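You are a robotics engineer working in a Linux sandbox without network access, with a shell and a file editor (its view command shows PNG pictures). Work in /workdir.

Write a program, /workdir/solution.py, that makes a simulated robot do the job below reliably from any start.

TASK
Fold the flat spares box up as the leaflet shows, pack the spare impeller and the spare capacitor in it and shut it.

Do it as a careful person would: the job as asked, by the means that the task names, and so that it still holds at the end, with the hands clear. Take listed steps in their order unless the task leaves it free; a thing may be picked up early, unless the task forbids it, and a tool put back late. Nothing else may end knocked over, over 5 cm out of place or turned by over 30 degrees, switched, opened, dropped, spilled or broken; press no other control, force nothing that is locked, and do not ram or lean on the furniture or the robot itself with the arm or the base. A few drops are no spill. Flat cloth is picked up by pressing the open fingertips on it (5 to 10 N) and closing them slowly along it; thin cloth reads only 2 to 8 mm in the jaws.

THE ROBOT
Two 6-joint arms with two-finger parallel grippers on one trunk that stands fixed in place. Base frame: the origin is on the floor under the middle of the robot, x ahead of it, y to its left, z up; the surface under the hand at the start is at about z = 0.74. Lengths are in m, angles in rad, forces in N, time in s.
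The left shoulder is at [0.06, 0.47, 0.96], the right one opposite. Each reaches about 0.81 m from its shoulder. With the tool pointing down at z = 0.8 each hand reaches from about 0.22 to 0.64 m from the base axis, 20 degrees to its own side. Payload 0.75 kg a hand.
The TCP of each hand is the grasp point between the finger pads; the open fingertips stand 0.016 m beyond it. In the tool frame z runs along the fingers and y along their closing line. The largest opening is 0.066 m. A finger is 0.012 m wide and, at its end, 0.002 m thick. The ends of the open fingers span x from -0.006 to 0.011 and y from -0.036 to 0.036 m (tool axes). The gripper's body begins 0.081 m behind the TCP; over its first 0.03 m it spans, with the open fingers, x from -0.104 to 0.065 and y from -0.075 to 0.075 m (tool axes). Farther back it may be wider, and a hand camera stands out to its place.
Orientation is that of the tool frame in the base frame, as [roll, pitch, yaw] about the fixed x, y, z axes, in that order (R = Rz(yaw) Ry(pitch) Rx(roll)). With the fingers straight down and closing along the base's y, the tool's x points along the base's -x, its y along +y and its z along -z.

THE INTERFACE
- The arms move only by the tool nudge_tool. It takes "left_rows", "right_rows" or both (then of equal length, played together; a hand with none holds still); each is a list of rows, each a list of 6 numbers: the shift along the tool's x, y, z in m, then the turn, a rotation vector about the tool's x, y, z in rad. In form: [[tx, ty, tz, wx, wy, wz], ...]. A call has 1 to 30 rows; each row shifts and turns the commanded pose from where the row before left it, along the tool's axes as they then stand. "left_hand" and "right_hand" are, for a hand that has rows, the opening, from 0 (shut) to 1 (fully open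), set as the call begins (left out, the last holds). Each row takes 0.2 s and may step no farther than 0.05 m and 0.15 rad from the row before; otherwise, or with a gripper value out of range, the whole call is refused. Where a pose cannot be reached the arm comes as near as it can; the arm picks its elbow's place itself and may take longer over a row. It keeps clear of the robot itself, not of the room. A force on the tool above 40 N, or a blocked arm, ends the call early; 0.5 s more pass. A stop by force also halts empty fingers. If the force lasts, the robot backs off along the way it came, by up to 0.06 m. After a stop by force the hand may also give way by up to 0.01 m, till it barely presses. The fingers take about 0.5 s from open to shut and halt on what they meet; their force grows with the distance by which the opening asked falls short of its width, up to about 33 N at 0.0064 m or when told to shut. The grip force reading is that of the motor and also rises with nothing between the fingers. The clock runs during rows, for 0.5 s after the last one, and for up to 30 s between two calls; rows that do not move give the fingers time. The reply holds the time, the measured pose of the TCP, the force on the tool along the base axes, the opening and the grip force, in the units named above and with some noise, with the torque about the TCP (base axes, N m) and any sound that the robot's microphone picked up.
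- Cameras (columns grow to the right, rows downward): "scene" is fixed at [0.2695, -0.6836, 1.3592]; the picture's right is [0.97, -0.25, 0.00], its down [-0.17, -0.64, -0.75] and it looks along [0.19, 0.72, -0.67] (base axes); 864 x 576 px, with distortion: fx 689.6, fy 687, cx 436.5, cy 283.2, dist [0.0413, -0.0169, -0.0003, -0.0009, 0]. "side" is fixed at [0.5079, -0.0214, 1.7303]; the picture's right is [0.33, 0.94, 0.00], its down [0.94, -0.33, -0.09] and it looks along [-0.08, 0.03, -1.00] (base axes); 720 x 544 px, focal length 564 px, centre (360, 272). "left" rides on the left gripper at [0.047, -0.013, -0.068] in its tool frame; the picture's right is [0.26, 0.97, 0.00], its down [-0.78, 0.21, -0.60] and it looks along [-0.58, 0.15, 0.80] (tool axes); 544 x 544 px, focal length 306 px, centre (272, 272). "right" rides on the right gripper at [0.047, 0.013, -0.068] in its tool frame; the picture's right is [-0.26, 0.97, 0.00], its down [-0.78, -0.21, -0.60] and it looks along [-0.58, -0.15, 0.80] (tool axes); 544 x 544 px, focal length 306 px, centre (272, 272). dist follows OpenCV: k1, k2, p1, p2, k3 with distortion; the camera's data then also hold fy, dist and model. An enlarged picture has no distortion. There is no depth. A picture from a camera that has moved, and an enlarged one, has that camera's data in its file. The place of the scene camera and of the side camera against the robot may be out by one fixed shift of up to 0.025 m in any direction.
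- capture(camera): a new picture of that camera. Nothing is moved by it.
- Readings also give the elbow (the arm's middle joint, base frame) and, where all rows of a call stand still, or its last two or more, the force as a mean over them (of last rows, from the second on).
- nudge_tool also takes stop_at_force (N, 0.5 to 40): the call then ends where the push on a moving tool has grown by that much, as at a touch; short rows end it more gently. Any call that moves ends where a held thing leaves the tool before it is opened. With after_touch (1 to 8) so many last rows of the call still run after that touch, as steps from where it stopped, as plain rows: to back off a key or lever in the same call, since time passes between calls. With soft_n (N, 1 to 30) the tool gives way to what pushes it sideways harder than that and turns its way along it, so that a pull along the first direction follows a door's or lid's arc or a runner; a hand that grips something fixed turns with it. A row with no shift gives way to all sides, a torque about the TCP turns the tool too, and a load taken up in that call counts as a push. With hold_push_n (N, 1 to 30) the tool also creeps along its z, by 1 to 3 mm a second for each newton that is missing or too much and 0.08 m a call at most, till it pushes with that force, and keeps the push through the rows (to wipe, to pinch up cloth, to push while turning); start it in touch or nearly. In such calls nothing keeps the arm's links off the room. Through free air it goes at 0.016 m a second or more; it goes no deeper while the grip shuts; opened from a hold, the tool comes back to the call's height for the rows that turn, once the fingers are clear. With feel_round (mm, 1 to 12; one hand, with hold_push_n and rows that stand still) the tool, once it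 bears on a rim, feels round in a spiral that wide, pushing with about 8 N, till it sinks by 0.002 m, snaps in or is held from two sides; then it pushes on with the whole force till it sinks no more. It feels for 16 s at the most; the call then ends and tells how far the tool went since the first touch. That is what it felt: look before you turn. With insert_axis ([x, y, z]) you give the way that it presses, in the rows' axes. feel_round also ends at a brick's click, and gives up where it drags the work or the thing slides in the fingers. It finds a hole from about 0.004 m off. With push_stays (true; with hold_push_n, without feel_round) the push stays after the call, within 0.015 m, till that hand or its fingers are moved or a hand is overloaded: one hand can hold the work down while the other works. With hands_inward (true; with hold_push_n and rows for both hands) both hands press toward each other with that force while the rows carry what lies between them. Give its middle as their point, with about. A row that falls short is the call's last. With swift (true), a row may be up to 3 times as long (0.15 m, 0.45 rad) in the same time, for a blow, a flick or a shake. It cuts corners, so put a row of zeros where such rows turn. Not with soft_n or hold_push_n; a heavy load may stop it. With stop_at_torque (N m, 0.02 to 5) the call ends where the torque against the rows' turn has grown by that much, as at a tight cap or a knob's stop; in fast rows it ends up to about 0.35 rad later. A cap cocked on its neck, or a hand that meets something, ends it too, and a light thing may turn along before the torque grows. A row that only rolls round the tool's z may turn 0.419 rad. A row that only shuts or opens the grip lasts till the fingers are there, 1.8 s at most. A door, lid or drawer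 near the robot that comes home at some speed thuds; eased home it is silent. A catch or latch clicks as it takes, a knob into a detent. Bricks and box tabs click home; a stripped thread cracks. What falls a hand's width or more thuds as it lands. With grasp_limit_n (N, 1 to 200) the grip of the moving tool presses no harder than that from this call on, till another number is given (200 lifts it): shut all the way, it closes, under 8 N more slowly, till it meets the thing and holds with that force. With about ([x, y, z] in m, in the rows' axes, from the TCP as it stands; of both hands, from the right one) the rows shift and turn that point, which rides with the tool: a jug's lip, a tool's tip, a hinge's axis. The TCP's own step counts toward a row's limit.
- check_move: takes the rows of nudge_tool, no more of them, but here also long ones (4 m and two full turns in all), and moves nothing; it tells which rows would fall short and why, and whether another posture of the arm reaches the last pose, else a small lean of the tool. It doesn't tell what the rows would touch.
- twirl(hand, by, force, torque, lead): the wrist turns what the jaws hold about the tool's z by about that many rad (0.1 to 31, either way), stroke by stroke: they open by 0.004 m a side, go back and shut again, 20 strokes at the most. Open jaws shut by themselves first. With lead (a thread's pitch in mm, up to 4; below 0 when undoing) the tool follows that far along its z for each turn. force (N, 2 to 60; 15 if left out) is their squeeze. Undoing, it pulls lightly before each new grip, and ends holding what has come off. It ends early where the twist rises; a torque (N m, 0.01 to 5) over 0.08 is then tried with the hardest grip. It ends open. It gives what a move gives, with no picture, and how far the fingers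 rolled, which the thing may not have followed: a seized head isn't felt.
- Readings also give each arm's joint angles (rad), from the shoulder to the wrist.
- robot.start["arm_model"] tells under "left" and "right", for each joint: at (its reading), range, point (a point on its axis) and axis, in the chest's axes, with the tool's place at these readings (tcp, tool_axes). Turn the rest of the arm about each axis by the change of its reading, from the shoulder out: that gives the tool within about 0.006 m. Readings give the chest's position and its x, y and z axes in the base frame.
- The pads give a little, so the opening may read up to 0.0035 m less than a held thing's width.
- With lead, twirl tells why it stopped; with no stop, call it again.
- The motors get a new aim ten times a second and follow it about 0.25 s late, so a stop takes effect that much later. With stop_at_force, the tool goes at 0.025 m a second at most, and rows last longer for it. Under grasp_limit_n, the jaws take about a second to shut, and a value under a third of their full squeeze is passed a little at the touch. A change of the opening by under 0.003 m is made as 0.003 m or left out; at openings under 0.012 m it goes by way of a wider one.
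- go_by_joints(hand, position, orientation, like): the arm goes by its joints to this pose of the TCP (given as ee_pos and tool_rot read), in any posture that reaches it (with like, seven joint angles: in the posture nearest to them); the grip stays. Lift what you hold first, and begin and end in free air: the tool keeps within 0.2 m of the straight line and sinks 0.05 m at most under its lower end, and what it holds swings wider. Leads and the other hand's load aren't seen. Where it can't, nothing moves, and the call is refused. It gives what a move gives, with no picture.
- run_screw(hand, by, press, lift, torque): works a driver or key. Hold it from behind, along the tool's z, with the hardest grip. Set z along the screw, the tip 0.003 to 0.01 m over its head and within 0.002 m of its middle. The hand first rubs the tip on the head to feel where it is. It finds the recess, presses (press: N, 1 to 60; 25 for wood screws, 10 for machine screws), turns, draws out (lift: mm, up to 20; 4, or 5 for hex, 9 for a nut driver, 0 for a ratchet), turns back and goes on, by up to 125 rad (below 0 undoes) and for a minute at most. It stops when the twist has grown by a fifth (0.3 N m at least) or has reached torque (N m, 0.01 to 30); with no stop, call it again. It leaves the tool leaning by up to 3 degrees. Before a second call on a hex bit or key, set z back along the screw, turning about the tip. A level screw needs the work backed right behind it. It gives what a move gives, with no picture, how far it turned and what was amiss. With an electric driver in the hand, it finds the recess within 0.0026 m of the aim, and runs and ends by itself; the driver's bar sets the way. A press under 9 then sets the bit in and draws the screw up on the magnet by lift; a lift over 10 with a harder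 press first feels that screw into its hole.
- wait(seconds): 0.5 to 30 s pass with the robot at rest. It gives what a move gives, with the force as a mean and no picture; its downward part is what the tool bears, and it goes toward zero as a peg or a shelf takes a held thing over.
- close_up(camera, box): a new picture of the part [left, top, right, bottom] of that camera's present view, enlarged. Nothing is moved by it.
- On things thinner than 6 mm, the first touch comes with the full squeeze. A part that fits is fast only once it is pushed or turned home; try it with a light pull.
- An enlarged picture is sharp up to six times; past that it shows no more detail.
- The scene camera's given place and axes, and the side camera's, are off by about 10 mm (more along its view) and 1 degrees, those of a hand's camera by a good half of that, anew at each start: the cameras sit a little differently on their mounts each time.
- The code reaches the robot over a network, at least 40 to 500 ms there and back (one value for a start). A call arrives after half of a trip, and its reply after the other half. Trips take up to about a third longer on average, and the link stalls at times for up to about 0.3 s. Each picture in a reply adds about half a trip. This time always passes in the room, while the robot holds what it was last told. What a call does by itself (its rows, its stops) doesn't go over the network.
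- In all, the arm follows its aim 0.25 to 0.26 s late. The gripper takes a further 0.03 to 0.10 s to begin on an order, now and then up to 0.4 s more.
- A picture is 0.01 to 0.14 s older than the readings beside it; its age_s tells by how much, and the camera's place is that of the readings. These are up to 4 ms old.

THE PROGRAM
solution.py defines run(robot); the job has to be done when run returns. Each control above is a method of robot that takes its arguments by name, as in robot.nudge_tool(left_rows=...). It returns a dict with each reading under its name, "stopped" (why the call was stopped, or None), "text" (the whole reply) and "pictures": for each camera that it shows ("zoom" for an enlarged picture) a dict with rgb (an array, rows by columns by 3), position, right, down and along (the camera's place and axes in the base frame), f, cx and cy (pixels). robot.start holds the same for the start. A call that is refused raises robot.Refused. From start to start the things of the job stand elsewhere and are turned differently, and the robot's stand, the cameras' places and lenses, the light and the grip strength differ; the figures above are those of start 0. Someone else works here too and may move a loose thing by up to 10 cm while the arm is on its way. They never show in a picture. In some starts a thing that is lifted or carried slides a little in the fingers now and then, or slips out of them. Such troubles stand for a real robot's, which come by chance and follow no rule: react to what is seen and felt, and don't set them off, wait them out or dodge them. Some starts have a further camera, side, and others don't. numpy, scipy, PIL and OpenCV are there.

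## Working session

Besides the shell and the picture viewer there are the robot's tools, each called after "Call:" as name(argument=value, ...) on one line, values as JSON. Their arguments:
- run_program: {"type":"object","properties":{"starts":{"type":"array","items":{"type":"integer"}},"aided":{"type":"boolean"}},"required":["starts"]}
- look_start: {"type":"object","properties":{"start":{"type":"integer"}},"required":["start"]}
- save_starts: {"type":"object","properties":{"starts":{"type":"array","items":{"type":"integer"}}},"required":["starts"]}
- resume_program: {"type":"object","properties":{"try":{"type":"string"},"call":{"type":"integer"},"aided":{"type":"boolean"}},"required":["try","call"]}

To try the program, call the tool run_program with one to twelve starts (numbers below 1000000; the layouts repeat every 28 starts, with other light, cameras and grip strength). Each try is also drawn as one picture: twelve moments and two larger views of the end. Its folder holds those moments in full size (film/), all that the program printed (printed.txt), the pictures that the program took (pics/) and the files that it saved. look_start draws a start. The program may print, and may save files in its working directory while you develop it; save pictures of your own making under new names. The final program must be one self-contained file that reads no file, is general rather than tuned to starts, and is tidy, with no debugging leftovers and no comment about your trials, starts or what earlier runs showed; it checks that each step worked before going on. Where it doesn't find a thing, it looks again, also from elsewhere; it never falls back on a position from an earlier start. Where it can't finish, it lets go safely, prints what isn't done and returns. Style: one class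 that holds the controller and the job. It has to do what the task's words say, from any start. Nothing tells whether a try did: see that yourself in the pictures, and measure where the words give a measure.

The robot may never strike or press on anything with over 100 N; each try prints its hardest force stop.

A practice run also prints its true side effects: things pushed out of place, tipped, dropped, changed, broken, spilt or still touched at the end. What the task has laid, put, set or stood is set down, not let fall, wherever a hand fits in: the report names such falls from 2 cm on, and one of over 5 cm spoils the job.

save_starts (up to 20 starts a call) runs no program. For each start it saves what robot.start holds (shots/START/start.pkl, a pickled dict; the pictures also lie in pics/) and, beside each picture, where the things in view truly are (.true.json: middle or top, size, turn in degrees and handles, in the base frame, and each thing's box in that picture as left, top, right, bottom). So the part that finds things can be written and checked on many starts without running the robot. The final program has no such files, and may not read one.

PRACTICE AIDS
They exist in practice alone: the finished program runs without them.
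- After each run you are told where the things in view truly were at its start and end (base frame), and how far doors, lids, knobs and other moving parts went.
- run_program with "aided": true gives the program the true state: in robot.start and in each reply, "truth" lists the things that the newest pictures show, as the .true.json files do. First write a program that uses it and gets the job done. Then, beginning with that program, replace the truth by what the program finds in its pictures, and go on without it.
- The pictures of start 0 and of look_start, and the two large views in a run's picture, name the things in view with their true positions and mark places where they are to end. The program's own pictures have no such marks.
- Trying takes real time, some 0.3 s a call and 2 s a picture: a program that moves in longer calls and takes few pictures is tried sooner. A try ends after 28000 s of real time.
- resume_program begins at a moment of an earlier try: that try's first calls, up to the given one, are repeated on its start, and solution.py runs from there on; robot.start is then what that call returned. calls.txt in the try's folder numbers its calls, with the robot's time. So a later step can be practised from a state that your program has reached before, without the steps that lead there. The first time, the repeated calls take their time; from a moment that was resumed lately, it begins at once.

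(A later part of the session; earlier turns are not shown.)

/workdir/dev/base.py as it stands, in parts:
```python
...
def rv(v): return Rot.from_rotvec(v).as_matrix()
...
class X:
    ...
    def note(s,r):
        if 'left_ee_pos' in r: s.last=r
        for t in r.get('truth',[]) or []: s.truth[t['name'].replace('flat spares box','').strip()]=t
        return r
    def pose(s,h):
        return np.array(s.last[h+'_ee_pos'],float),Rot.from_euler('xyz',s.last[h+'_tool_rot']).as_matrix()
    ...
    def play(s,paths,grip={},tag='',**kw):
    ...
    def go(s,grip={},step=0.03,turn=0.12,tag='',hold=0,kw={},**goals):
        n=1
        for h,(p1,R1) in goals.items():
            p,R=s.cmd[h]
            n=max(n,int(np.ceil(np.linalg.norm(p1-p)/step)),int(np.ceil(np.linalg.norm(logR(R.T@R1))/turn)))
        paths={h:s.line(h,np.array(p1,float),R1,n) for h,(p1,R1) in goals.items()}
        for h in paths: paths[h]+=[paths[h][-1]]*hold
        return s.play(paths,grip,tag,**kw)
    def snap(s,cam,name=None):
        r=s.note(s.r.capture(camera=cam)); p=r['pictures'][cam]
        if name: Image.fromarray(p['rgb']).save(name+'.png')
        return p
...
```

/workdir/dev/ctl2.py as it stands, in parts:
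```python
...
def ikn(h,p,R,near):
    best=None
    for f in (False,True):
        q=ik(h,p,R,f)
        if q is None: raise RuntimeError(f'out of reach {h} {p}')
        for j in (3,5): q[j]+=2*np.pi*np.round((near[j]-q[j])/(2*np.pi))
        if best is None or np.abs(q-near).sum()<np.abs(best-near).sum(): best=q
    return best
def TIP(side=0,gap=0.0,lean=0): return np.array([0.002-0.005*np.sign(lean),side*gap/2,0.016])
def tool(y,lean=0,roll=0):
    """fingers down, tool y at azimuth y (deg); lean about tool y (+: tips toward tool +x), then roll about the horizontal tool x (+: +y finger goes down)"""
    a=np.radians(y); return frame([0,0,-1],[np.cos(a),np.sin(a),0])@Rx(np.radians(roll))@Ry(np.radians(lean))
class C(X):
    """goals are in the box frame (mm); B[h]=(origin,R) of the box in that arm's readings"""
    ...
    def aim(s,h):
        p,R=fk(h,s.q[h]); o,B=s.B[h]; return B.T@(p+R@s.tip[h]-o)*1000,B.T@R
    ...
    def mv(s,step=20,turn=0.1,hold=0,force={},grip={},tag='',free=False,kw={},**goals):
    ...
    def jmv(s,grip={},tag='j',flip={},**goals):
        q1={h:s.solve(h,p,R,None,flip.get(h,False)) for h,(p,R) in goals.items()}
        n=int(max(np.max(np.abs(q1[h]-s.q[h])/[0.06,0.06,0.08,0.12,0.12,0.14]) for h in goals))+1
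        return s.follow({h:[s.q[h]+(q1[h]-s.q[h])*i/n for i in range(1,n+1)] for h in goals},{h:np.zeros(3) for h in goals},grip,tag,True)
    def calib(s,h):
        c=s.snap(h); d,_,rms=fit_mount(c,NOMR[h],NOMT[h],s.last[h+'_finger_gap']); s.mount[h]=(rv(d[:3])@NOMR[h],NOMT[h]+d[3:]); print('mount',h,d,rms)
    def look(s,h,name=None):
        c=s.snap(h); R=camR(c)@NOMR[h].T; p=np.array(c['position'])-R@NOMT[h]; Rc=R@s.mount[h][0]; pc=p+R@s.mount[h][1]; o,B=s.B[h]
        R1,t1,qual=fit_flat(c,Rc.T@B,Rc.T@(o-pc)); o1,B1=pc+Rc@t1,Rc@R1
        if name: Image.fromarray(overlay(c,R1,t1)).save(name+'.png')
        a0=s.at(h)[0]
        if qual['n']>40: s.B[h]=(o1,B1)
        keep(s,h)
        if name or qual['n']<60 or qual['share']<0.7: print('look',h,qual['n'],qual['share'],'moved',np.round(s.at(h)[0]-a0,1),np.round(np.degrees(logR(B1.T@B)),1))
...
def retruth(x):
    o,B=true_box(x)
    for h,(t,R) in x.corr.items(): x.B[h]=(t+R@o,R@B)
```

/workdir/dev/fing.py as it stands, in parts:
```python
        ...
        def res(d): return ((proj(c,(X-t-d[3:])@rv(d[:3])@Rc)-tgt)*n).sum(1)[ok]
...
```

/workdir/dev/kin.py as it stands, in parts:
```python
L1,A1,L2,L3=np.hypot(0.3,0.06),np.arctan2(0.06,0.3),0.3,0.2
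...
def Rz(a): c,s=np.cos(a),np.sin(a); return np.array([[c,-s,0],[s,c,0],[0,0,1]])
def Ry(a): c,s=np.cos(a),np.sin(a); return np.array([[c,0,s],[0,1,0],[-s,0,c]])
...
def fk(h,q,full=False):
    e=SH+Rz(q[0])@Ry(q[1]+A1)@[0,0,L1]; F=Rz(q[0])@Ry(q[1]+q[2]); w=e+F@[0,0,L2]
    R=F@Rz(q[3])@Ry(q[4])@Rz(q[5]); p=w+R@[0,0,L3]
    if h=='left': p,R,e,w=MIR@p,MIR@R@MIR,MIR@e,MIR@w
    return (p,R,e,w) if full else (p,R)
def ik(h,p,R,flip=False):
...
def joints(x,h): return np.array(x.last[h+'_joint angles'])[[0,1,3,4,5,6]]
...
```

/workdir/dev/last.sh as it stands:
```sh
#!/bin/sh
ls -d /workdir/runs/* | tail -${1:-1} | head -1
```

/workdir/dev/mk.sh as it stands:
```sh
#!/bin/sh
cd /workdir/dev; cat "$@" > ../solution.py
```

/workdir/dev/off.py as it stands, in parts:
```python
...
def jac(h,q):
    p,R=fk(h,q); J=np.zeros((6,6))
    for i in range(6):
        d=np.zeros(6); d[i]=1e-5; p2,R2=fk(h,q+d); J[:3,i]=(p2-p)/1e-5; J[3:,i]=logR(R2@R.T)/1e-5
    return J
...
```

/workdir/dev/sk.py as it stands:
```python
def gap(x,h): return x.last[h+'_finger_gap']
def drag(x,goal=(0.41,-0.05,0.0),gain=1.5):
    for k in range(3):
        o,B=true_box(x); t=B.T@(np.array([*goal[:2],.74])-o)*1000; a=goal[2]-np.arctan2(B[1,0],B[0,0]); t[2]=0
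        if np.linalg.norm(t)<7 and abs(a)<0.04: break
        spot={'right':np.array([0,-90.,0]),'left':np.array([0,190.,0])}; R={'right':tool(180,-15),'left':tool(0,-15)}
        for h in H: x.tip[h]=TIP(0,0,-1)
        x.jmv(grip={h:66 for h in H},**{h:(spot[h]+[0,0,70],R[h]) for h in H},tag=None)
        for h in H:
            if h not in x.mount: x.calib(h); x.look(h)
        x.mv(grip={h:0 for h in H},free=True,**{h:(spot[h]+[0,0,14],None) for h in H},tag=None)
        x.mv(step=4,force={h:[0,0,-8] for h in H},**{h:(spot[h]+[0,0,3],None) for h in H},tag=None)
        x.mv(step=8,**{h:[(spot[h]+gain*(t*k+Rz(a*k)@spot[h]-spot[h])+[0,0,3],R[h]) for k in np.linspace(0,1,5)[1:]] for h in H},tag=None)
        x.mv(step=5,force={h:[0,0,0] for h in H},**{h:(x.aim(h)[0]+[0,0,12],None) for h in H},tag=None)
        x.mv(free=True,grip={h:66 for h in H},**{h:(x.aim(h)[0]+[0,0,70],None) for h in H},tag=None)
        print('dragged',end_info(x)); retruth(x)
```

View /workdir/tmp/m.png

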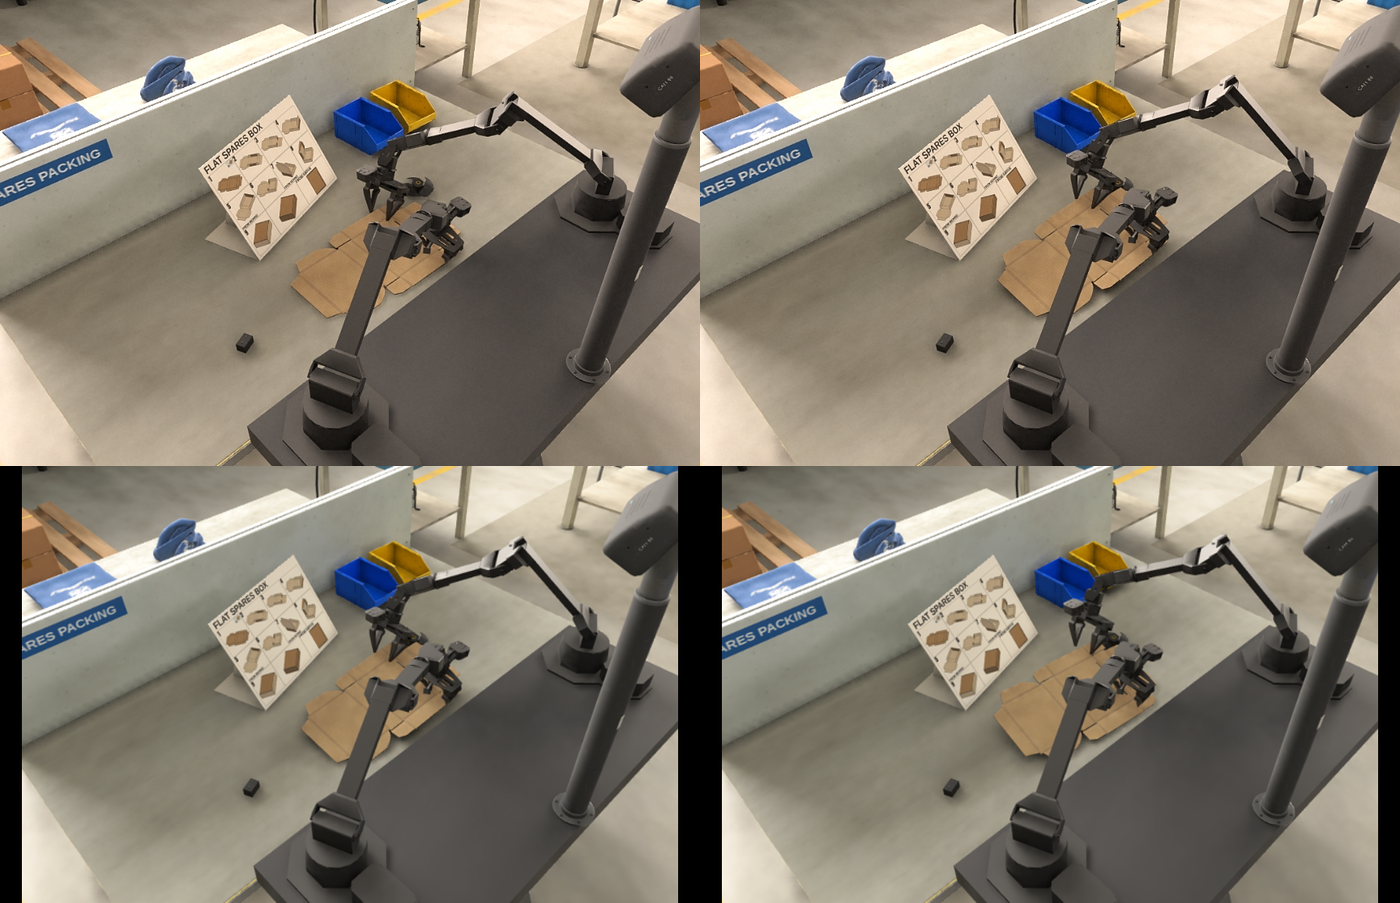

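```bash
cd /workdir; d=$(dev/last.sh); cut -c1-70 $d/calls.txt | sed -n 14,24p
cd dev; cat > e13.py <<'EOF'
def hold(x,h,p,yaz,lean,F=18):
    x.tip[h]=TIP(0,0,lean); R=tool(yaz,lean)
    x.jmv(grip={h:66},**{h:([*p,70],R)},tag=None)
    if h not in x.mount: x.calib(h); x.look(h)
    x.mv(**{h:([*p,12],R)},free=True,tag=None)
    x.mv(**{h:([*p,3],R)},step=3,force={h:[0,0,-F]},hold=1,tag='hold')
def unhold(x,h,dz=70):
    x.mv(**{h:(x.aim(h)[0]+[0,0,10],None)},force={h:[0,0,0]},step=4,tag=None)
    x.mv(**{h:(x.aim(h)[0]+[0,0,dz],None)},free=True,tag=None); retruth(x)
def lift(x,h,P,o,L,yaz,lean,N=6,tops=(10,20,35,60,90),name='l',roll=7):
    P=np.array([*P,0.]); o=np.array([*o,0.]); R0=tool(yaz,lean); sg=np.sign(R0[:,1]@o); ax=np.cross(o,[0,0,1])
    R=rv(ax*np.radians(-roll))@R0; x.tip[h]=TIP(sg,0.066,lean)
    def G(d,z): return {h:(P+o*(L+d)+[0,0,z],R)}
    x.jmv(grip={h:66},**G(9,70),tag=None)
    if h not in x.mount: x.calib(h)
    x.look(h)
    x.mv(**G(9,22),free=True,tag=None); x.look(h)
    x.mv(**G(9,8),free=True,step=5,tag=None)
    x.mv(**G(9,0),step=3,force={h:[0,0,-4]},tag='land')
    x.mv(**G(0,0),step=2,force={h:-o*N+[0,0,-3]},hold=1,tag='push')
    a0=0
    def A(a):
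        t=np.radians(a); return P+(o*np.cos(t)+[0,0,np.sin(t)])*(L-np.interp(a,[15,60],[0,10])),R
    for a1 in tops:
        f=np.interp(a1,[20,45],[N,1.5])
        x.mv(**{h:[A(a) for a in np.linspace(a0,a1,4)[1:]]},step=3,force={h:-o*f},tag=f'a{a1}'); a0=a1
    x.snap('scene',name)
    x.mv(**{h:[(A(a)[0]+[0,0,4],None) for a in np.linspace(a0,20,5)]+[(P+o*(L+12)+[0,0,25],None),(P+o*(L+12)+[0,0,80],None)]},force={h:[0,0,0]},step=8,tag='up'); retruth(x)
def run(robot):
    x=C(robot)
    hold(x,'left',(-35,20),0,-20)
    lift(x,'right',(96.5,-30),(1,0),47.5,180,-30,name='far')
    x.jmv(right=([0,-220,150],tool(180,-20)),tag=None); unhold(x,'left')
    hold(x,'left',(25,30),0,-25)
    lift(x,'right',(-96.5,-30),(-1,0),47.5,180,-15,name='near',roll=5)
    x.jmv(right=([0,-220,150],tool(180,-20)),tag=None); unhold(x,'left')
EOF
./mk.sh base.py kin.py vis.py fing.py ctl2.py sk.py e13.py
```

```text
14 16.9 s nudge_tool
15 18.1 s nudge_tool
16 19.5 s nudge_tool
17 20.6 s nudge_tool
18 22.0 s nudge_tool
19 24.6 s nudge_tool
20 24.6 s capture
21 24.8 s capture
22 26.1 s nudge_tool
23 26.2 s capture
24 26.4 s capture
```

Call:
resume_program(try="024_start5", call=18, aided=true)

```text
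start 5: the program ran to its end; ended at 91 s after 45 calls; force stops 2, the hardest at 40 N; side effects: none; picture: runs/025_start5/film.png
truly, at the start (base frame, m): flat spares box middle [0.387, -0.017, 0.741], turned -14.0 degrees; spare impeller middle [0.534, -0.287, 0.752], turned -124.0 degrees; flat spares box inside top [0.387, -0.015, 0.743], turned -14.0 degrees; spare capacitor middle [0.41, 0.456, 0.752], turned 113.0 degrees; flat spares box inner wall middle [0.349, -0.166, 0.741], turned to 0.0 degrees (shut 90.0, open 0.0); flat spares box wall top middle [0.355, -0.14, 0.741], turned to -0.0 degrees (shut 90.0, open 0.0); flat spares box front wall middle [0.362, -0.114, 0.741], turned to -0.0 degrees (shut 90.0, open 0.0); flat spares box right front ear middle [0.478, -0.146, 0.741], turned to -0.0 degrees (shut 90.0, open 0.0); flat spares box left front ear middle [0.245, -0.087, 0.741], turned to -0.0 degrees (shut 90.0, open 0.0); flat spares box right side middle [0.503, -0.047, 0.741], turned to 0.0 degrees (shut 90.0, open 0.0); flat spares box left lid wing middle [0.329, 0.202, 0.741], turned to 0.0 degrees (shut 90.0, open 0.0); flat spares box left back ear middle [0.295, 0.109, 0.741], turned to 0.0 degrees (shut 90.0, open 0.0); flat spares box lid middle [0.435, 0.172, 0.741], turned to 0.0 degrees (shut 90.0, open 0.0); flat spares box left side middle [0.27, 0.012, 0.741], turned to 0.0 degrees (shut 90.0, open 0.0); flat spares box back wall middle [0.411, 0.08, 0.741], turned to -0.0 degrees (shut 90.0, open 0.0); flat spares box lid flap middle [0.457, 0.26, 0.741], turned to 0.0 degrees (shut 90.0, open 0.0)
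truly, at the end (base frame, m): flat spares box middle [0.405, -0.053, 0.741], turned -1.0 degrees; spare impeller middle [0.534, -0.287, 0.752], turned -124.0 degrees; flat spares box inside top [0.405, -0.051, 0.743], turned -1.0 degrees; spare capacitor middle [0.41, 0.456, 0.752], turned 113.0 degrees; flat spares box back wall middle [0.407, 0.048, 0.742], turned to 0.0 degrees (shut 90.0, open 0.0); flat spares box right side middle [0.525, -0.056, 0.742], turned to 0.1 degrees (shut 90.0, open 0.0); flat spares box right back ear middle [0.527, 0.044, 0.742], turned to 0.1 degrees (shut 90.0, open 0.0); flat spares box inner wall middle [0.401, -0.206, 0.742], turned to 0.0 degrees (shut 90.0, open 0.0); flat spares box front wall middle [0.402, -0.153, 0.742], turned to 0.1 degrees (shut 90.0, open 0.0); flat spares box wall top middle [0.401, -0.18, 0.742], turned to 0.2 degrees (shut 90.0, open 0.0); flat spares box left side middle [0.285, -0.049, 0.742], turned to 0.3 degrees (shut 90.0, open 0.0); flat spares box right front ear middle [0.522, -0.158, 0.742], turned to 0.1 degrees (shut 90.0, open 0.0); flat spares box left back ear middle [0.287, 0.05, 0.742], turned to 0.1 degrees (shut 90.0, open 0.0); flat spares box lid middle [0.41, 0.143, 0.742], turned to -0.0 degrees (shut 90.0, open 0.0); flat spares box right lid wing middle [0.52, 0.143, 0.742], turned to 0.2 degrees (shut 90.0, open 0.0); flat spares box left front ear middle [0.282, -0.152, 0.742], turned to 0.1 degrees (shut 90.0, open 0.0)
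truly, parts that move: flat spares box inner wall turns from 90 (shut) to 0 (open) degrees: 0 at the start, 0 to 0 on the way, 0 at the end; flat spares box wall top turns from 90 (shut) to 0 (open) degrees: -0 at the start, -0 to 0.3 on the way, 0.2 at the end; flat spares box front wall turns from 90 (shut) to 0 (open) degrees: -0 at the start, -0 to 0.1 on the way, 0.1 at the end; flat spares box right front ear turns from 90 (shut) to 0 (open) degrees: -0 at the start, -0 to 0.1 on the way, 0.1 at the end; flat spares box left front ear turns from 90 (shut) to 0 (open) degrees: -0 at the start, -0 to 0.1 on the way, 0.1 at the end; flat spares box right side turns from 90 (shut) to 0 (open) degrees: 0 at the start, 0 to 6.1 on the way, 0.1 at the end; flat spares box left lid wing turns from 90 (shut) to 0 (open) degrees: 0 at the start, 0 to 0.2 on the way, 0.2 at the end; flat spares box left back ear turns from 90 (shut) to 0 (open) degrees: 0 at the start, 0 to 0.1 on the way, 0.1 at the end
```

```bash
cd /workdir; d=$(dev/last.sh); echo $d; cat $d/log.txt | cut -c1-170; tail -3 $d/printed.txt
```

```text
/workdir/runs/025_start5
mount left [-0.0009  0.0059 -0.0039 -0.0035 -0.0008  0.0064] 0.06382989526164087
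STOP stopped in row 3 (left hand): the force on the tool passed its limit at 40 N (the readings are from after the 
hold l [-37  16   4] e [-2 -4  1] 1.5 F [-7 12 10] g 65.6 0 |  @[407, -47, 741] 0 0
mount right [ 0.0055 -0.0074 -0.0028 -0.0049  0.0028 -0.0062] 0.06830556688796428
land r [159 -39   1] e [ 6 -9  1] 0.7 F [-4 -4  7] g 65.3 0 |  @[407, -48, 741] 0 0
push r [149 -38   0] e [ 5 -8  0] 1.1 F [18  5  1] g 66.0 0 |  @[407, -48, 741] 0 0
a10 r [142 -38   0] e [-1 -8 -8] 1.7 F [ 8  1 -4] g 66.0 0 |  @[405, -50, 741] -1 0
a20 r [140 -40   5] e [  0 -10 -11] 2.1 F [20  9 -6] g 66.0 0 | rs=6 @[404, -51, 742] -1 0
a35 r [129 -33  17] e [-3 -3 -8] 1.2 F [15  9 -4] g 66.0 0 | rs=0 @[403, -51, 741] -1 0
a60 r [116 -34  26] e [ 1 -4 -7] 1.1 F [14  8 -4] g 66.0 0 |  @[404, -52, 741] -1 0
a90 r [ 97 -37  32] e [ 0 -7 -6] 1.0 F [13  8 -4] g 66.0 0 |  @[404, -52, 741] -1 0
up r [155 -36  74] e [-1 -6 -6] 1.7 F [-1  0 -5] g 66.0 0 |  @[404, -52, 741] -1 0
hold l [25 31  3] e [0 1 0] 0.4 F [-9  8 19] g 64.9 0 |  @[404, -52, 741] -1 0
land r [-158  -45    1] e [ -5 -15   1] 1.9 F [ -9 -21  32] g 66.0 1 |  @[404, -52, 741] -1 0
STOP stopped in row 2 (right hand): the force on the tool passed its limit at 40 N (the readings are from after the
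push r [-158  -45    1] e [-14 -15   1] 2.0 F [-3 -3  6] g 66.0 0 |  @[404, -52, 741] -1 0
a10 r [-154   -9   19] e [-10  21  11] 2.0 F [ 2  4 -5] g 66.0 0 |  @[405, -53, 741] -1 0
a20 r [-150  -11   25] e [-10  19  10] 1.8 F [-1 -1 -6] g 66.0 0 |  @[405, -53, 741] -1 0
a35 r [-145  -11   33] e [-14  19   8] 1.8 F [-1 -1 -6] g 66.0 0 |  @[405, -53, 741] -1 0
a60 r [-131  -10   42] e [-16  20  10] 2.0 F [-6 -7  2] g 66.0 0 |  @[405, -53, 741] -1 0
a90 r [-113   -8   48] e [-17  22  10] 1.9 F [-5 -8  2] g 66.0 0 |  @[405, -53, 741] -1 0
up r [-174  -12   90] e [-18  18  10] 1.5 F [ 0 -1 -5] g 66.0 0 |  @[405, -53, 741] -1 0
```

```bash
cd /workdir/dev; cat off.py; cat > id.py <<'EOF'
import glob,pickle,os,sys
os.chdir('/workdir/tmp')
for f in ('base','kin','vis','fing','ctl2'): exec(open(f'/workdir/dev/{f}.py').read())
print=_print
rows=[]
for d in sorted(glob.glob('/workdir/runs/*/data.pkl')):
    run=d.split('/')[-2]
    if int(run[:3])<12: continue
    D=pickle.load(open(d,'rb')); prev=None; stopped=False
    for it in D:
        r,cmd=it[0],it[1]
        if r['stopped']: stopped=True
        if stopped: break
        for h in H:
            q=np.array(r[h+'_joint angles'])[[0,1,3,4,5,6]]; p=np.array(r[h+'_ee_pos']); R=Rot.from_euler('xyz',r[h+'_tool_rot']).as_matrix()
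            try: qm=ikn(h,p,R,q); qc=ikn(h,*cmd[h],q)
            except Exception: continue
            tau=-jac(h,qm).T@np.r_[r[h+'_force'],r[h+'_torque']]
            moved=prev is not None and np.abs(prev[1][h][0]-cmd[h][0]).max()>1e-6
            if moved: rows.append((run,h,qm,qc,tau,p,np.array(prev[0][h+'_joint angles'])[[0,1,3,4,5,6]],q))
        prev=it
pickle.dump(rows,open('id.pkl','wb'))
def grav(q):
    fo=q[1]+q[2]; _,R=fk('right',q); zr=(Rz(-q[0])@R[:,2]); F=Rz(q[0])@Ry(fo); a4=F[:,2]; a5=(F@Rz(q[3]))[:,1]; g=np.cross(R[:,2],[0,0,-1])
    return [[0],[np.sin(q[1]+A1),np.sin(fo),zr[0]],[np.sin(fo),zr[0]],[g@a4],[g@a5],[g@R[:,2]]]
for st in ('start0','start5'):
  for h in H:
    S=[r for r in rows if r[0].endswith(st) and r[1]==h]; print(st,h,len(S))
    for j in range(6):
        A=np.array([[r[4][j],1,*grav(r[2])[j]] for r in S]); y=np.array([r[3][j]-r[2][j] for r in S])
        ok=np.array([abs(r[2][4])>0.3 for r in S]); c=np.linalg.lstsq(A[ok],y[ok],rcond=None)[0]; res=(A@c-y)[ok]
        print('  j',j+1,'KP',round(1/c[0],1),'mrad',np.round(c[1:]*1000,1),'res',round(res.std()*1000,2),'tau pct',np.round(np.percentile(A[:,0],[10,25,75,90]),2))
EOF
python id.py
```

```text
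import builtins,sys
s=open('/workdir/dev/base.py').read().replace("LOG=open('log.txt','w')","LOG=sys.stdout")
exec(s); exec(open('/workdir/dev/kin.py').read())
def jac(h,q):
    p,R=fk(h,q); J=np.zeros((6,6))
    for i in range(6):
        d=np.zeros(6); d[i]=1e-5; p2,R2=fk(h,q+d); J[:3,i]=(p2-p)/1e-5; J[3:,i]=logR(R2@R.T)/1e-5
    return J
exec(open('/workdir/dev/vis.py').read())
start0 left 12
  j 1 KP 175.8 mrad [1. 0.] res 2.87 tau pct [-0.06  0.09  0.38  0.62]
  j 2 KP 153.9 mrad [  49.7   28.2  -66.  -188.7] res 9.56 tau pct [-2.93 -2.17  0.93  2.94]
  j 3 KP 428.8 mrad [  38.5  -27.7 -120.9] res 2.8 tau pct [-2.82 -1.93  0.16  2.63]
  j 4 KP -225.3 mrad [ 9.8 44.9] res 3.9 tau pct [-0.06  0.08  0.27  0.28]
  j 5 KP 277.1 mrad [-30.7 194.8] res 2.81 tau pct [-1.9  -1.76  0.71  1.97]
  j 6 KP -28.8 mrad [-1.4 -0. ] res 5.88 tau pct [-0.02 -0.01  0.01  0.04]
start0 right 79
  j 1 KP 173.2 mrad [0.4 0. ] res 2.89 tau pct [-1.29 -0.7   0.17  0.42]
  j 2 KP 200.9 mrad [-33.4  -2.1  22.  -29.5] res 12.86 tau pct [-1.23  0.16  6.24  7.97]
  j 3 KP 393.4 mrad [ 10.8 -21.7   7.1] res 4.03 tau pct [-1.68 -0.93  2.07  5.08]
  j 4 KP 84.3 mrad [ -1.  -12.1] res 5.11 tau pct [-0.43 -0.13  0.11  0.22]
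  j 5 KP -5877.9 mrad [ -1.9 -15. ] res 5.52 tau pct [-2.88 -2.26  0.28  1.51]
  j 6 KP 15.3 mrad [ 1.7 -0. ] res 6.55 tau pct [-0.14 -0.06  0.03  0.06]
start5 left 29
  j 1 KP 166.9 mrad [-1.  0.] res 5.03 tau pct [-4.7  -3.01 -0.04  0.31]
  j 2 KP 126.3 mrad [-44.8 -79.  100.2  23.5] res 22.04 tau pct [-3.48 -2.67  1.94  4.36]
  j 3 KP 497.2 mrad [ 29.3 -43.4  -3.8] res 4.6 tau pct [-3.55 -2.76  1.73  2.58]
  j 4 KP 76.7 mrad [2.6 6.1] res 5.26 tau pct [-1.36 -0.99  0.02  0.11]
  j 5 KP -10843.7 mrad [-4.2  5.8] res 4.84 tau pct [-2.99 -2.27  0.46  1.4 ]
  j 6 KP 21.2 mrad [-2.3  0. ] res 6.3 tau pct [-0.08 -0.04  0.04  0.06]
start5 right 114
  j 1 KP 201.8 mrad [0.1 0. ] res 3.86 tau pct [-2.19 -0.27  0.42  2.09]
  j 2 KP 190.3 mrad [ 12.3  29.7 -71.6  -2.6] res 14.94 tau pct [-2.02 -0.48  4.26  8.67]
  j 3 KP 388.7 mrad [ 24.7 -36.5   0.8] res 5.45 tau pct [-1.88 -0.91  2.93  4.25]
  j 4 KP 72.8 mrad [ -0.8 -10.6] res 4.93 tau pct [-0.67 -0.16  0.14  0.27]
  j 5 KP 598.2 mrad [-1.2 -9.9] res 7.82 tau pct [-2.21 -1.3   0.54  2.45]
  j 6 KP 20.6 mrad [-0.1  0. ] res 5.9 tau pct [-0.08 -0.04  0.04  0.13]
```

```bash
cd /workdir/dev; cat > e14.py <<'EOF'
def run(robot):
    x=X(robot); h='right'; x.show=lambda *a:None
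    def rep(tag):
        r=x.last; q=joints(x,h); qm=ikn(h,*x.pose(h),q); qc=ikn(h,*x.cmd[h],q)
        tau=-jac(h,qm).T@np.r_[r[h+'_force'],r[h+'_torque']]
        print(f"{r['clock']:5.1f} {tag:6s} z",round(x.pose(h)[0][2]*1000,1),'ez',round((x.pose(h)[0]-x.cmd[h][0])[2]*1000,1),'e',np.round((qc-qm)*1000).astype(int),'tau',np.round(tau,1)[[0,1,2,4]],'F',np.round(r[h+'_force']).astype(int),np.round(r[h+'_torque'],1))
    R=tool(180,-10); p=np.array([0.36,-0.33,0.83])
    x.note(robot.go_by_joints(hand=h,position=list(map(float,p)),orientation=list(map(float,Rot.from_matrix(R).as_euler('xyz'))))); x.cmd[h]=(p,R); rep('joints')
    def dz(d,step=0.005): x.go(**{h:(x.cmd[h][0]+[0,0,d/1000],R)},step=step); rep(f'dz{d}')
    def waits(ts):
        for t in ts: x.note(robot.wait(seconds=t)); rep(f'w{t}')
    dz(-30); waits((1,3,8))
    for d in (4,4,4,4,4,10): dz(d)
    waits((1,3,8))
    for d in (-4,-4,-4,-4,-4,-10,-30,-15,-10,-5): dz(d)
    waits((1,3,8))
    for d in (4,4,4,4,4,4,4,4,10,10): dz(d)
    x.go(**{h:(x.cmd[h][0]+[0.1,0.1,0],R)},step=0.02); rep('out')
    dz(30); dz(-30); dz(30,0.03); dz(-30,0.03)
    x.go(**{h:(x.cmd[h][0]+[-0.18,-0.15,0],R)},step=0.02); rep('in')
    dz(30); dz(-30)
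EOF
./mk.sh base.py kin.py vis.py fing.py ctl2.py e14.py
```

```text
(no output)
```

Call:
run_program(starts=[5], aided=true)

```text
start 5: the program ran to its end; ended at 84 s after 45 calls; force stops 1, the hardest at 46 N; side effects: none; picture: runs/026_start5/film.png
truly, at the start (base frame, m): flat spares box middle [0.387, -0.017, 0.741], turned -14.0 degrees; spare impeller middle [0.534, -0.287, 0.752], turned -124.0 degrees; flat spares box inside top [0.387, -0.015, 0.743], turned -14.0 degrees; spare capacitor middle [0.41, 0.456, 0.752], turned 113.0 degrees; flat spares box inner wall middle [0.349, -0.166, 0.741], turned to 0.0 degrees (shut 90.0, open 0.0); flat spares box wall top middle [0.355, -0.14, 0.741], turned to -0.0 degrees (shut 90.0, open 0.0); flat spares box front wall middle [0.362, -0.114, 0.741], turned to -0.0 degrees (shut 90.0, open 0.0); flat spares box right front ear middle [0.478, -0.146, 0.741], turned to -0.0 degrees (shut 90.0, open 0.0); flat spares box left front ear middle [0.245, -0.087, 0.741], turned to -0.0 degrees (shut 90.0, open 0.0); flat spares box right side middle [0.503, -0.047, 0.741], turned to 0.0 degrees (shut 90.0, open 0.0); flat spares box left lid wing middle [0.329, 0.202, 0.741], turned to 0.0 degrees (shut 90.0, open 0.0); flat spares box left back ear middle [0.295, 0.109, 0.741], turned to 0.0 degrees (shut 90.0, open 0.0); flat spares box lid middle [0.435, 0.172, 0.741], turned to 0.0 degrees (shut 90.0, open 0.0); flat spares box left side middle [0.27, 0.012, 0.741], turned to 0.0 degrees (shut 90.0, open 0.0); flat spares box back wall middle [0.411, 0.08, 0.741], turned to -0.0 degrees (shut 90.0, open 0.0); flat spares box lid flap middle [0.457, 0.26, 0.741], turned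 to 0.0 degrees (shut 90.0, open 0.0)
truly, at the end (base frame, m): flat spares box middle [0.387, -0.017, 0.741], turned -14.0 degrees; spare impeller middle [0.534, -0.287, 0.752], turned -124.0 degrees; flat spares box inside top [0.387, -0.015, 0.743], turned -14.0 degrees; spare capacitor middle [0.41, 0.456, 0.752], turned 113.0 degrees; flat spares box inner wall middle [0.349, -0.166, 0.741], turned to 0.0 degrees (shut 90.0, open 0.0); flat spares box wall top middle [0.355, -0.14, 0.741], turned to -0.0 degrees (shut 90.0, open 0.0); flat spares box front wall middle [0.362, -0.114, 0.741], turned to -0.0 degrees (shut 90.0, open 0.0); flat spares box left front ear middle [0.245, -0.087, 0.741], turned to -0.0 degrees (shut 90.0, open 0.0); flat spares box right front ear middle [0.478, -0.146, 0.741], turned to -0.0 degrees (shut 90.0, open 0.0); flat spares box left lid wing middle [0.329, 0.202, 0.741], turned to 0.0 degrees (shut 90.0, open 0.0); flat spares box left back ear middle [0.295, 0.109, 0.741], turned to 0.0 degrees (shut 90.0, open 0.0); flat spares box lid middle [0.435, 0.172, 0.741], turned to 0.0 degrees (shut 90.0, open 0.0); flat spares box back wall middle [0.411, 0.08, 0.741], turned to -0.0 degrees (shut 90.0, open 0.0); flat spares box left side middle [0.27, 0.012, 0.741], turned to 0.0 degrees (shut 90.0, open 0.0); flat spares box lid flap middle [0.457, 0.26, 0.741], turned to 0.0 degrees (shut 90.0, open 0.0); flat spares box right lid wing middle [0.542, 0.148, 0.741], turned to 0.0 degrees (shut 90.0, open 0.0)
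truly, parts that move: flat spares box inner wall turns from 90 (shut) to 0 (open) degrees: 0 at the start, 0 to 0 on the way, 0 at the end; flat spares box wall top turns from 90 (shut) to 0 (open) degrees: -0 at the start, -0 to -0 on the way, -0 at the end; flat spares box front wall turns from 90 (shut) to 0 (open) degrees: -0 at the start, -0 to -0 on the way, -0 at the end; flat spares box right front ear turns from 90 (shut) to 0 (open) degrees: -0 at the start, -0 to -0 on the way, -0 at the end; flat spares box left front ear turns from 90 (shut) to 0 (open) degrees: -0 at the start, -0 to -0 on the way, -0 at the end; flat spares box right side turns from 90 (shut) to 0 (open) degrees: 0 at the start, 0 to 0 on the way, 0 at the end; flat spares box left lid wing turns from 90 (shut) to 0 (open) degrees: 0 at the start, 0 to 0 on the way, 0 at the end; flat spares box left back ear turns from 90 (shut) to 0 (open) degrees: 0 at the start, 0 to 0 on the way, 0 at the end
```

```bash
cd /workdir; d=$(dev/last.sh); echo $d; cat $d/log.txt | cut -c1-170; tail -3 $d/printed.txt
```

```text
/workdir/runs/026_start5
  2.4 joints z 820.1 ez -9.9 e [ -1 -34   7   3  -9   0] tau [-0.2 -0.4  2.5  1.4] F [ 8  4 -4] [-0.1  0.2  0.1]
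  4.3 dz-30  z 799.3 ez -0.7 e [ 0 -5  4  0 -6  2] tau [-0.3  1.5  1.3  0.1] F [1 1 4] [-0.   0.2  0.1]
  5.9 w1     z 798.9 ez -1.1 e [ 0 -5  3  1 -5 -1] tau [0.1 1.4 1.2 0.1] F [2 0 4] [-0.1  0.2  0.1]
  9.4 w3     z 798.5 ez -1.5 e [ 0 -5  1 -1 -5  0] tau [-0.   1.2  0.9  0. ] F [1 0 4] [-0.1  0.1  0.1]
 18.0 w8     z 797.4 ez -2.6 e [-1 -8 -1 -1 -3  0] tau [-0.2  0.3 -0.3 -0.4] F [-1  0  2] [-0.   0.1  0. ]
 18.7 dz4    z 797.3 ez -6.7 e [  0 -19  -3  -6   4   6] tau [-0.1 -0.3 -0.1  0.2] F [ 0  0 -2] [ 0.1 -0.2 -0.1]
 19.5 dz4    z 797.5 ez -10.5 e [  1 -30  -3  -4   1   4] tau [ 0.1 -1.4 -0.7  0.2] F [ 0  0 -5] [ 0.1 -0.2 -0.1]
 20.2 dz4    z 798.5 ez -13.5 e [ -1 -37  -7  -3   2   4] tau [-0.1 -2.  -1.5  0. ] F [-1  0 -6] [ 0.  -0.2 -0. ]
 21.0 dz4    z 802.9 ez -13.1 e [ -1 -35  -8  -3   1   5] tau [-0.1 -2.1 -1.7 -0.1] F [-2  0 -6] [ 0.1 -0.2 -0.1]
 21.7 dz4    z 806.7 ez -13.3 e [  0 -35  -9  -3   2   3] tau [ 0.3 -1.8 -1.4  0. ] F [-1 -1 -6] [ 0.  -0.2 -0.1]
 22.9 dz10   z 816.5 ez -13.5 e [  0 -35 -11  -4   2   5] tau [ 0.  -1.9 -1.4  0.1] F [-1  0 -6] [ 0.  -0.2 -0.1]
 24.4 w1     z 817.1 ez -12.9 e [  0 -34  -9  -3   0   6] tau [ 0.  -1.7 -1.1  0.2] F [ 0  0 -6] [ 0.1 -0.2 -0.1]
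 28.0 w3     z 817.9 ez -12.1 e [  1 -33  -7  -4   1   7] tau [-0.1 -1.6 -0.6  0.4] F [ 1  1 -6] [ 0.1 -0.1 -0. ]
 36.5 w8     z 819.7 ez -10.3 e [  1 -30  -4  -4  -1   6] tau [ 0.1 -1.3 -0.5  0.3] F [ 1  0 -5] [ 0.  -0.1 -0. ]
 37.3 dz-4   z 819.7 ez -6.3 e [  0 -18  -1   2  -6  -1] tau [ 0.   0.1  0.2 -0.1] F [1 0 1] [-0.1  0.2  0.1]
 38.0 dz-4   z 819.7 ez -2.3 e [ 1 -8  2  0 -9 -1] tau [0.2 0.8 1.5 0.4] F [3 1 2] [-0.1  0.2  0.1]
 38.8 dz-4   z 819.0 ez 1.0 e [  2   1   4   0 -10  -1] tau [0.3 1.5 1.6 0.3] F [2 0 4] [-0.1  0.2  0. ]
 39.6 dz-4   z 814.3 ez 0.3 e [ 0 -2  5  2 -9 -4] tau [-0.1  1.3  1.1 -0. ] F [1 0 4] [-0.   0.2  0.1]
 40.3 dz-4   z 810.6 ez 0.6 e [  2  -2   6   0 -10   1] tau [-0.   1.1  1.3  0.2] F [2 1 3] [-0.1  0.2  0.1]
 41.5 dz-10  z 800.4 ez 0.4 e [ 2 -2  6  0 -9  1] tau [-0.2  1.7  1.8  0.3] F [2 2 4] [-0.1  0.2  0.1]
 43.4 dz-30  z 770.2 ez 0.2 e [ 1 -3  7  1 -9 -3] tau [0.2 1.6 1.5 0.2] F [2 0 4] [-0.   0.2  0.1]
 44.8 dz-15  z 758.6 ez 3.6 e [  2   9   5   6 -20  -2] tau [ 0.3  4.5  1.3 -1. ] F [ 0 -2 17] [-0.2  0.8  0.2]
STOP stopped in row 3 (right hand): the force on the tool passed its limit at 46 N (the readings are from after the
 46.1 dz-10  z 758.6 ez 0.0 e [0 0 0 0 0 0] tau [ 0.1  2.4  0.7 -0.5] F [ 0 -1  9] [-0.2  0.4  0. ]
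 47.1 dz-5   z 758.5 ez 4.9 e [  4  15   1   3 -18  -8] tau [ 0.4  3.3 -0.7 -1.8] F [-4 -3 16] [-0.2  0.9  0. ]
 48.6 w1     z 758.5 ez 4.9 e [  4  15   0   3 -17  -8] tau [ 0.2  3.5 -1.  -2. ] F [-6 -4 17] [-0.2  0.8  0. ]
 52.2 w3     z 758.5 ez 4.9 e [  2  15   1   7 -17 -14] tau [ 0.3  3.4 -1.1 -2. ] F [-6 -4 17] [-0.2  0.8 -0. ]
 60.7 w8     z 758.5 ez 4.9 e [  2  15   1   7 -18 -12] tau [ 0.3  3.2 -1.4 -2. ] F [-6 -4 16] [-0.2  0.8  0. ]
 61.5 dz4    z 758.5 ez 0.9 e [ 2  2  1 -1 -5 -6] tau [-0.2  1.6 -0.6 -0.9] F [-4 -1  8] [-0.1  0.2 -0.1]
 62.2 dz4    z 758.6 ez -3.0 e [  3 -10   2  -2   2  -8] tau [ 0.  -0.4 -0.1  0.2] F [ 0  0 -2] [ 0.1 -0.3 -0.2]
 63.0 dz4    z 758.6 ez -7.0 e [  2 -23   3   4   1  -6] tau [-0.  -1.4 -0.2  0.4] F [ 1  1 -6] [ 0.  -0.2 -0.1]
 63.7 dz4    z 762.0 ez -7.6 e [  1 -24   2   1   6  -4] tau [ 0.6 -1.3  1.   1.1] F [ 4  0 -7] [ 0.  -0.2 -0.1]
 64.5 dz4    z 764.8 ez -8.8 e [  2 -28   1   1   8  -2] tau [ 0.1 -1.3  0.3  0.7] F [ 2  1 -6] [ 0.1 -0.2 -0.1]
 65.2 dz4    z 769.7 ez -7.9 e [  1 -24   0   2   8  -4] tau [ 0.5 -1.2  0.7  0.9] F [ 3  0 -6] [ 0.1 -0.2 -0. ]
 66.0 dz4    z 773.9 ez -7.7 e [  2 -24   1   2   5  -5] tau [ 0.1 -1.5 -0.3  0.4] F [ 1  0 -6] [ 0.1 -0.2 -0.1]
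 66.8 dz4    z 778.1 ez -7.5 e [  1 -23   0   2   5  -5] tau [ 0.  -1.6 -0.1  0.6] F [ 2  1 -6] [ 0.  -0.2 -0. ]
 67.9 dz10   z 787.5 ez -8.1 e [ -1 -23  -4   1   6  -6] tau [ 0.3 -1.8 -0.6  0.4] F [ 1  0 -7] [ 0.  -0.2 -0.1]
 69.0 dz10   z 796.6 ez -9.0 e [ -1 -24  -7   2   7  -6] tau [-0.1 -2.4 -2.  -0.2] F [-2  0 -7] [ 0.  -0.2 -0.1]
 71.2 out    z 807.1 ez 1.5 e [  5   9 -11   1   7   2] tau [-0.3 -0.9 -3.  -1.6] F [-8 -4  1] [ 0.1 -0.2 -0.1]
 73.2 dz30   z 818.1 ez -17.5 e [  2 -34  -7   4   6  -2] tau [-0.1 -2.6 -1.9 -0.2] F [-2 -1 -6] [ 0.1 -0.2 -0.1]
 75.1 dz-30  z 810.2 ez 4.6 e [ 2  7  6  7 -2 -4] tau [0.2 2.3 1.7 0.2] F [2 0 5] [-0.1  0.2  0.1]
 76.1 dz30   z 818.0 ez -17.6 e [  0 -32 -11   5  10  -4] tau [ 0.  -2.8 -1.8 -0.1] F [-1 -1 -6] [ 0.1 -0.2 -0.1]
 77.0 dz-30  z 810.5 ez 4.9 e [ 0  7  7  9 -2 -5] tau [-0.4  1.9  1.8  0.3] F [2 2 4] [-0.2  0.2  0.1]
 80.0 in     z 802.9 ez -2.7 e [ -5 -17   9  -1   2   0] tau [ 0.  -0.   2.3  1.1] F [ 6  2 -4] [-0.   0.2  0.1]
 81.9 dz30   z 830.2 ez -5.4 e [ -2 -12 -14  -4  12   4] tau [-0.  -1.4 -1.4  0.1] F [-1  0 -7] [ 0.  -0.2 -0.1]
 83.9 dz-30  z 810.5 ez 4.9 e [-1 15  7  0 -3 -1] tau [-0.2  1.4  1.7  0.1] F [2 1 6] [-0.   0.2  0.1]
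```

```bash
cd /workdir/dev; cat > jd2.py <<'EOF'
import glob,pickle,os,sys
d=sorted(glob.glob('/workdir/runs/*'))[-1] if sys.argv[1]=='-' else glob.glob(f'/workdir/runs/{sys.argv[1]}*')[0]
os.chdir('/workdir/tmp')
for f in ('base','kin','vis','fing','ctl2'): exec(open(f'/workdir/dev/{f}.py').read())
print=_print
h=sys.argv[2]; prev=None
for it in pickle.load(open(d+'/data.pkl','rb'))[int(sys.argv[3]):int(sys.argv[4])]:
    r,cmd,tag,Q=it[:4]
    q=np.array(r[h+'_joint angles'])[[0,1,3,4,5,6]]; p=np.array(r[h+'_ee_pos']); R=Rot.from_euler('xyz',r[h+'_tool_rot']).as_matrix()
    qm=ikn(h,p,R,q); qc=ikn(h,*cmd[h],q); I=lambda v: np.round(v*1000).astype(int)
    print(f'{str(tag):6s}',np.round(qm,2),'cmd-m',I(qc-qm),'m-aim',I(qm-Q[h]),'S' if r['stopped'] else '')
EOF
python jd2.py 025 right 0 16
```

```text
None   [ 0.62  0.5   1.66  0.28  0.86 -1.04] cmd-m [50 -8 -7 20 -2 13] m-aim [-50   8   7 -20   2 -13] 
None   [ 0.63  0.51  1.67  0.27  0.86 -1.04] cmd-m [ 47 -19 -14  29  -4  19] m-aim [-47  19  14 -29   4 -19] S
hold   [ 0.62  0.51  1.67  0.27  0.86 -1.05] cmd-m [ 53 -19 -14  30  -5  24] m-aim [-53  19  14 -30   5 -24] 
None   [ 0.49  0.98  0.87  0.52  1.2  -1.21] cmd-m [ 40 -16   0  36 -20  12] m-aim [-44  19  -7 -34  24 -21] 
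None   [ 0.49  1.04  0.9   0.59  1.11 -1.24] cmd-m [ 43 -13   5  37 -24  15] m-aim [-35   4   6 -23   2 -12] 
None   [ 0.49  1.07  0.88  0.61  1.1  -1.24] cmd-m [ 47 -10 -12  30 -17  23] m-aim [-27  -1   6  -4  -6 -12] 
land   [ 0.51  1.08  0.87  0.61  1.1  -1.24] cmd-m [ 49  -1  -7  31 -22  18] m-aim [-16  -1   0  -8   3   0] 
push   [ 0.52  1.04  0.96  0.63  1.04 -1.26] cmd-m [ 64 -27  -9  34   0  22] m-aim [-12 -10  19  -6 -16  -4] 
a10    [ 0.52  1.04  0.96  0.62  1.08 -1.24] cmd-m [ 60 -50  -1  33  -8  23] m-aim [ -8   7   9 -12   6  13] 
a20    [ 0.52  1.02  0.98  0.61  1.08 -1.23] cmd-m [ 62 -57   4  39 -17  17] m-aim [-10  13   3 -17   8  18] 
a35    [ 0.54  0.97  1.04  0.63  1.05 -1.24] cmd-m [ 46 -54   0  36 -17  14] m-aim [ 1  9  6 -6 -1 10] 
a60    [ 0.55  0.91  1.13  0.64  1.02 -1.25] cmd-m [ 49 -59  10  35 -26  10] m-aim [-6 13 -5 -6  7  8] 
a90    [ 0.57  0.83  1.25  0.66  0.97 -1.27] cmd-m [ 51 -51  -3  34 -22  15] m-aim [-8  5  8 -5  3  3] 
up     [ 0.51  0.99  0.8   0.57  1.25 -1.13] cmd-m [ 39 -55 -11  21 -19  22] m-aim [-7  8  1 -5 14 14] 
None   [ 0.37  0.07  2.03  0.43  0.95 -1.37] cmd-m [ 50 -45  20  30 -25  24] m-aim [-18  -1 -16 -14   5  -6] 
None   [ 0.37  0.07  2.03  0.43  0.95 -1.38] cmd-m [ 51 -42  15  29 -24  26] m-aim [-19  -4 -11 -13   4  -8] 
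```

```bash
cd /workdir/dev; cat > e15.py <<'EOF'
def run(robot):
    x=X(robot); x.show=lambda *a:None; out=[]
    P=[((0.30,-0.33,0.86),180,-5),((0.42,-0.25,0.86),180,-20),((0.52,-0.17,0.86),180,-30),((0.40,-0.20,0.86),90,0),((0.28,-0.2,0.86),180,10),((0.36,-0.2,0.95),135,-35),((0.45,-0.40,0.88),180,0)]
    for p,yaz,lean in P:
        q0=ik('right',np.array(p),tool(yaz,lean))
        for h in H:
            p1,R1=fk(h,q0)
            x.note(robot.go_by_joints(hand=h,position=list(map(float,p1)),orientation=list(map(float,Rot.from_matrix(R1).as_euler('xyz'))),like=list(map(float,np.insert(q0,2,0)*(1 if h=='right' else np.array([1,1,1,1,1,1,1])))))); x.cmd[h]=(p1,R1)
        d=np.array([1,1,-1,1,1,1.])*0.045
        for a,b,n in ((0,-1,2),(-1,0.6,6),(0.6,-1,6)):
            r=x.play({h:[fk(h,q0+d*(a+(b-a)*k/n)) for k in range(1,n+1)] for h in H})
            if a==0: continue
            for h in H:
                qc=q0+d*b; qm=ikn(h,*x.pose(h),qc); out.append((h,qc,qm,np.sign(d*(b-a)),joints(x,h),r[h+'_force'],r['stopped']))
    pickle.dump(out,open('id.pkl','wb'))
EOF
./mk.sh base.py kin.py vis.py fing.py ctl2.py e15.py
```

```text
(no output)
```

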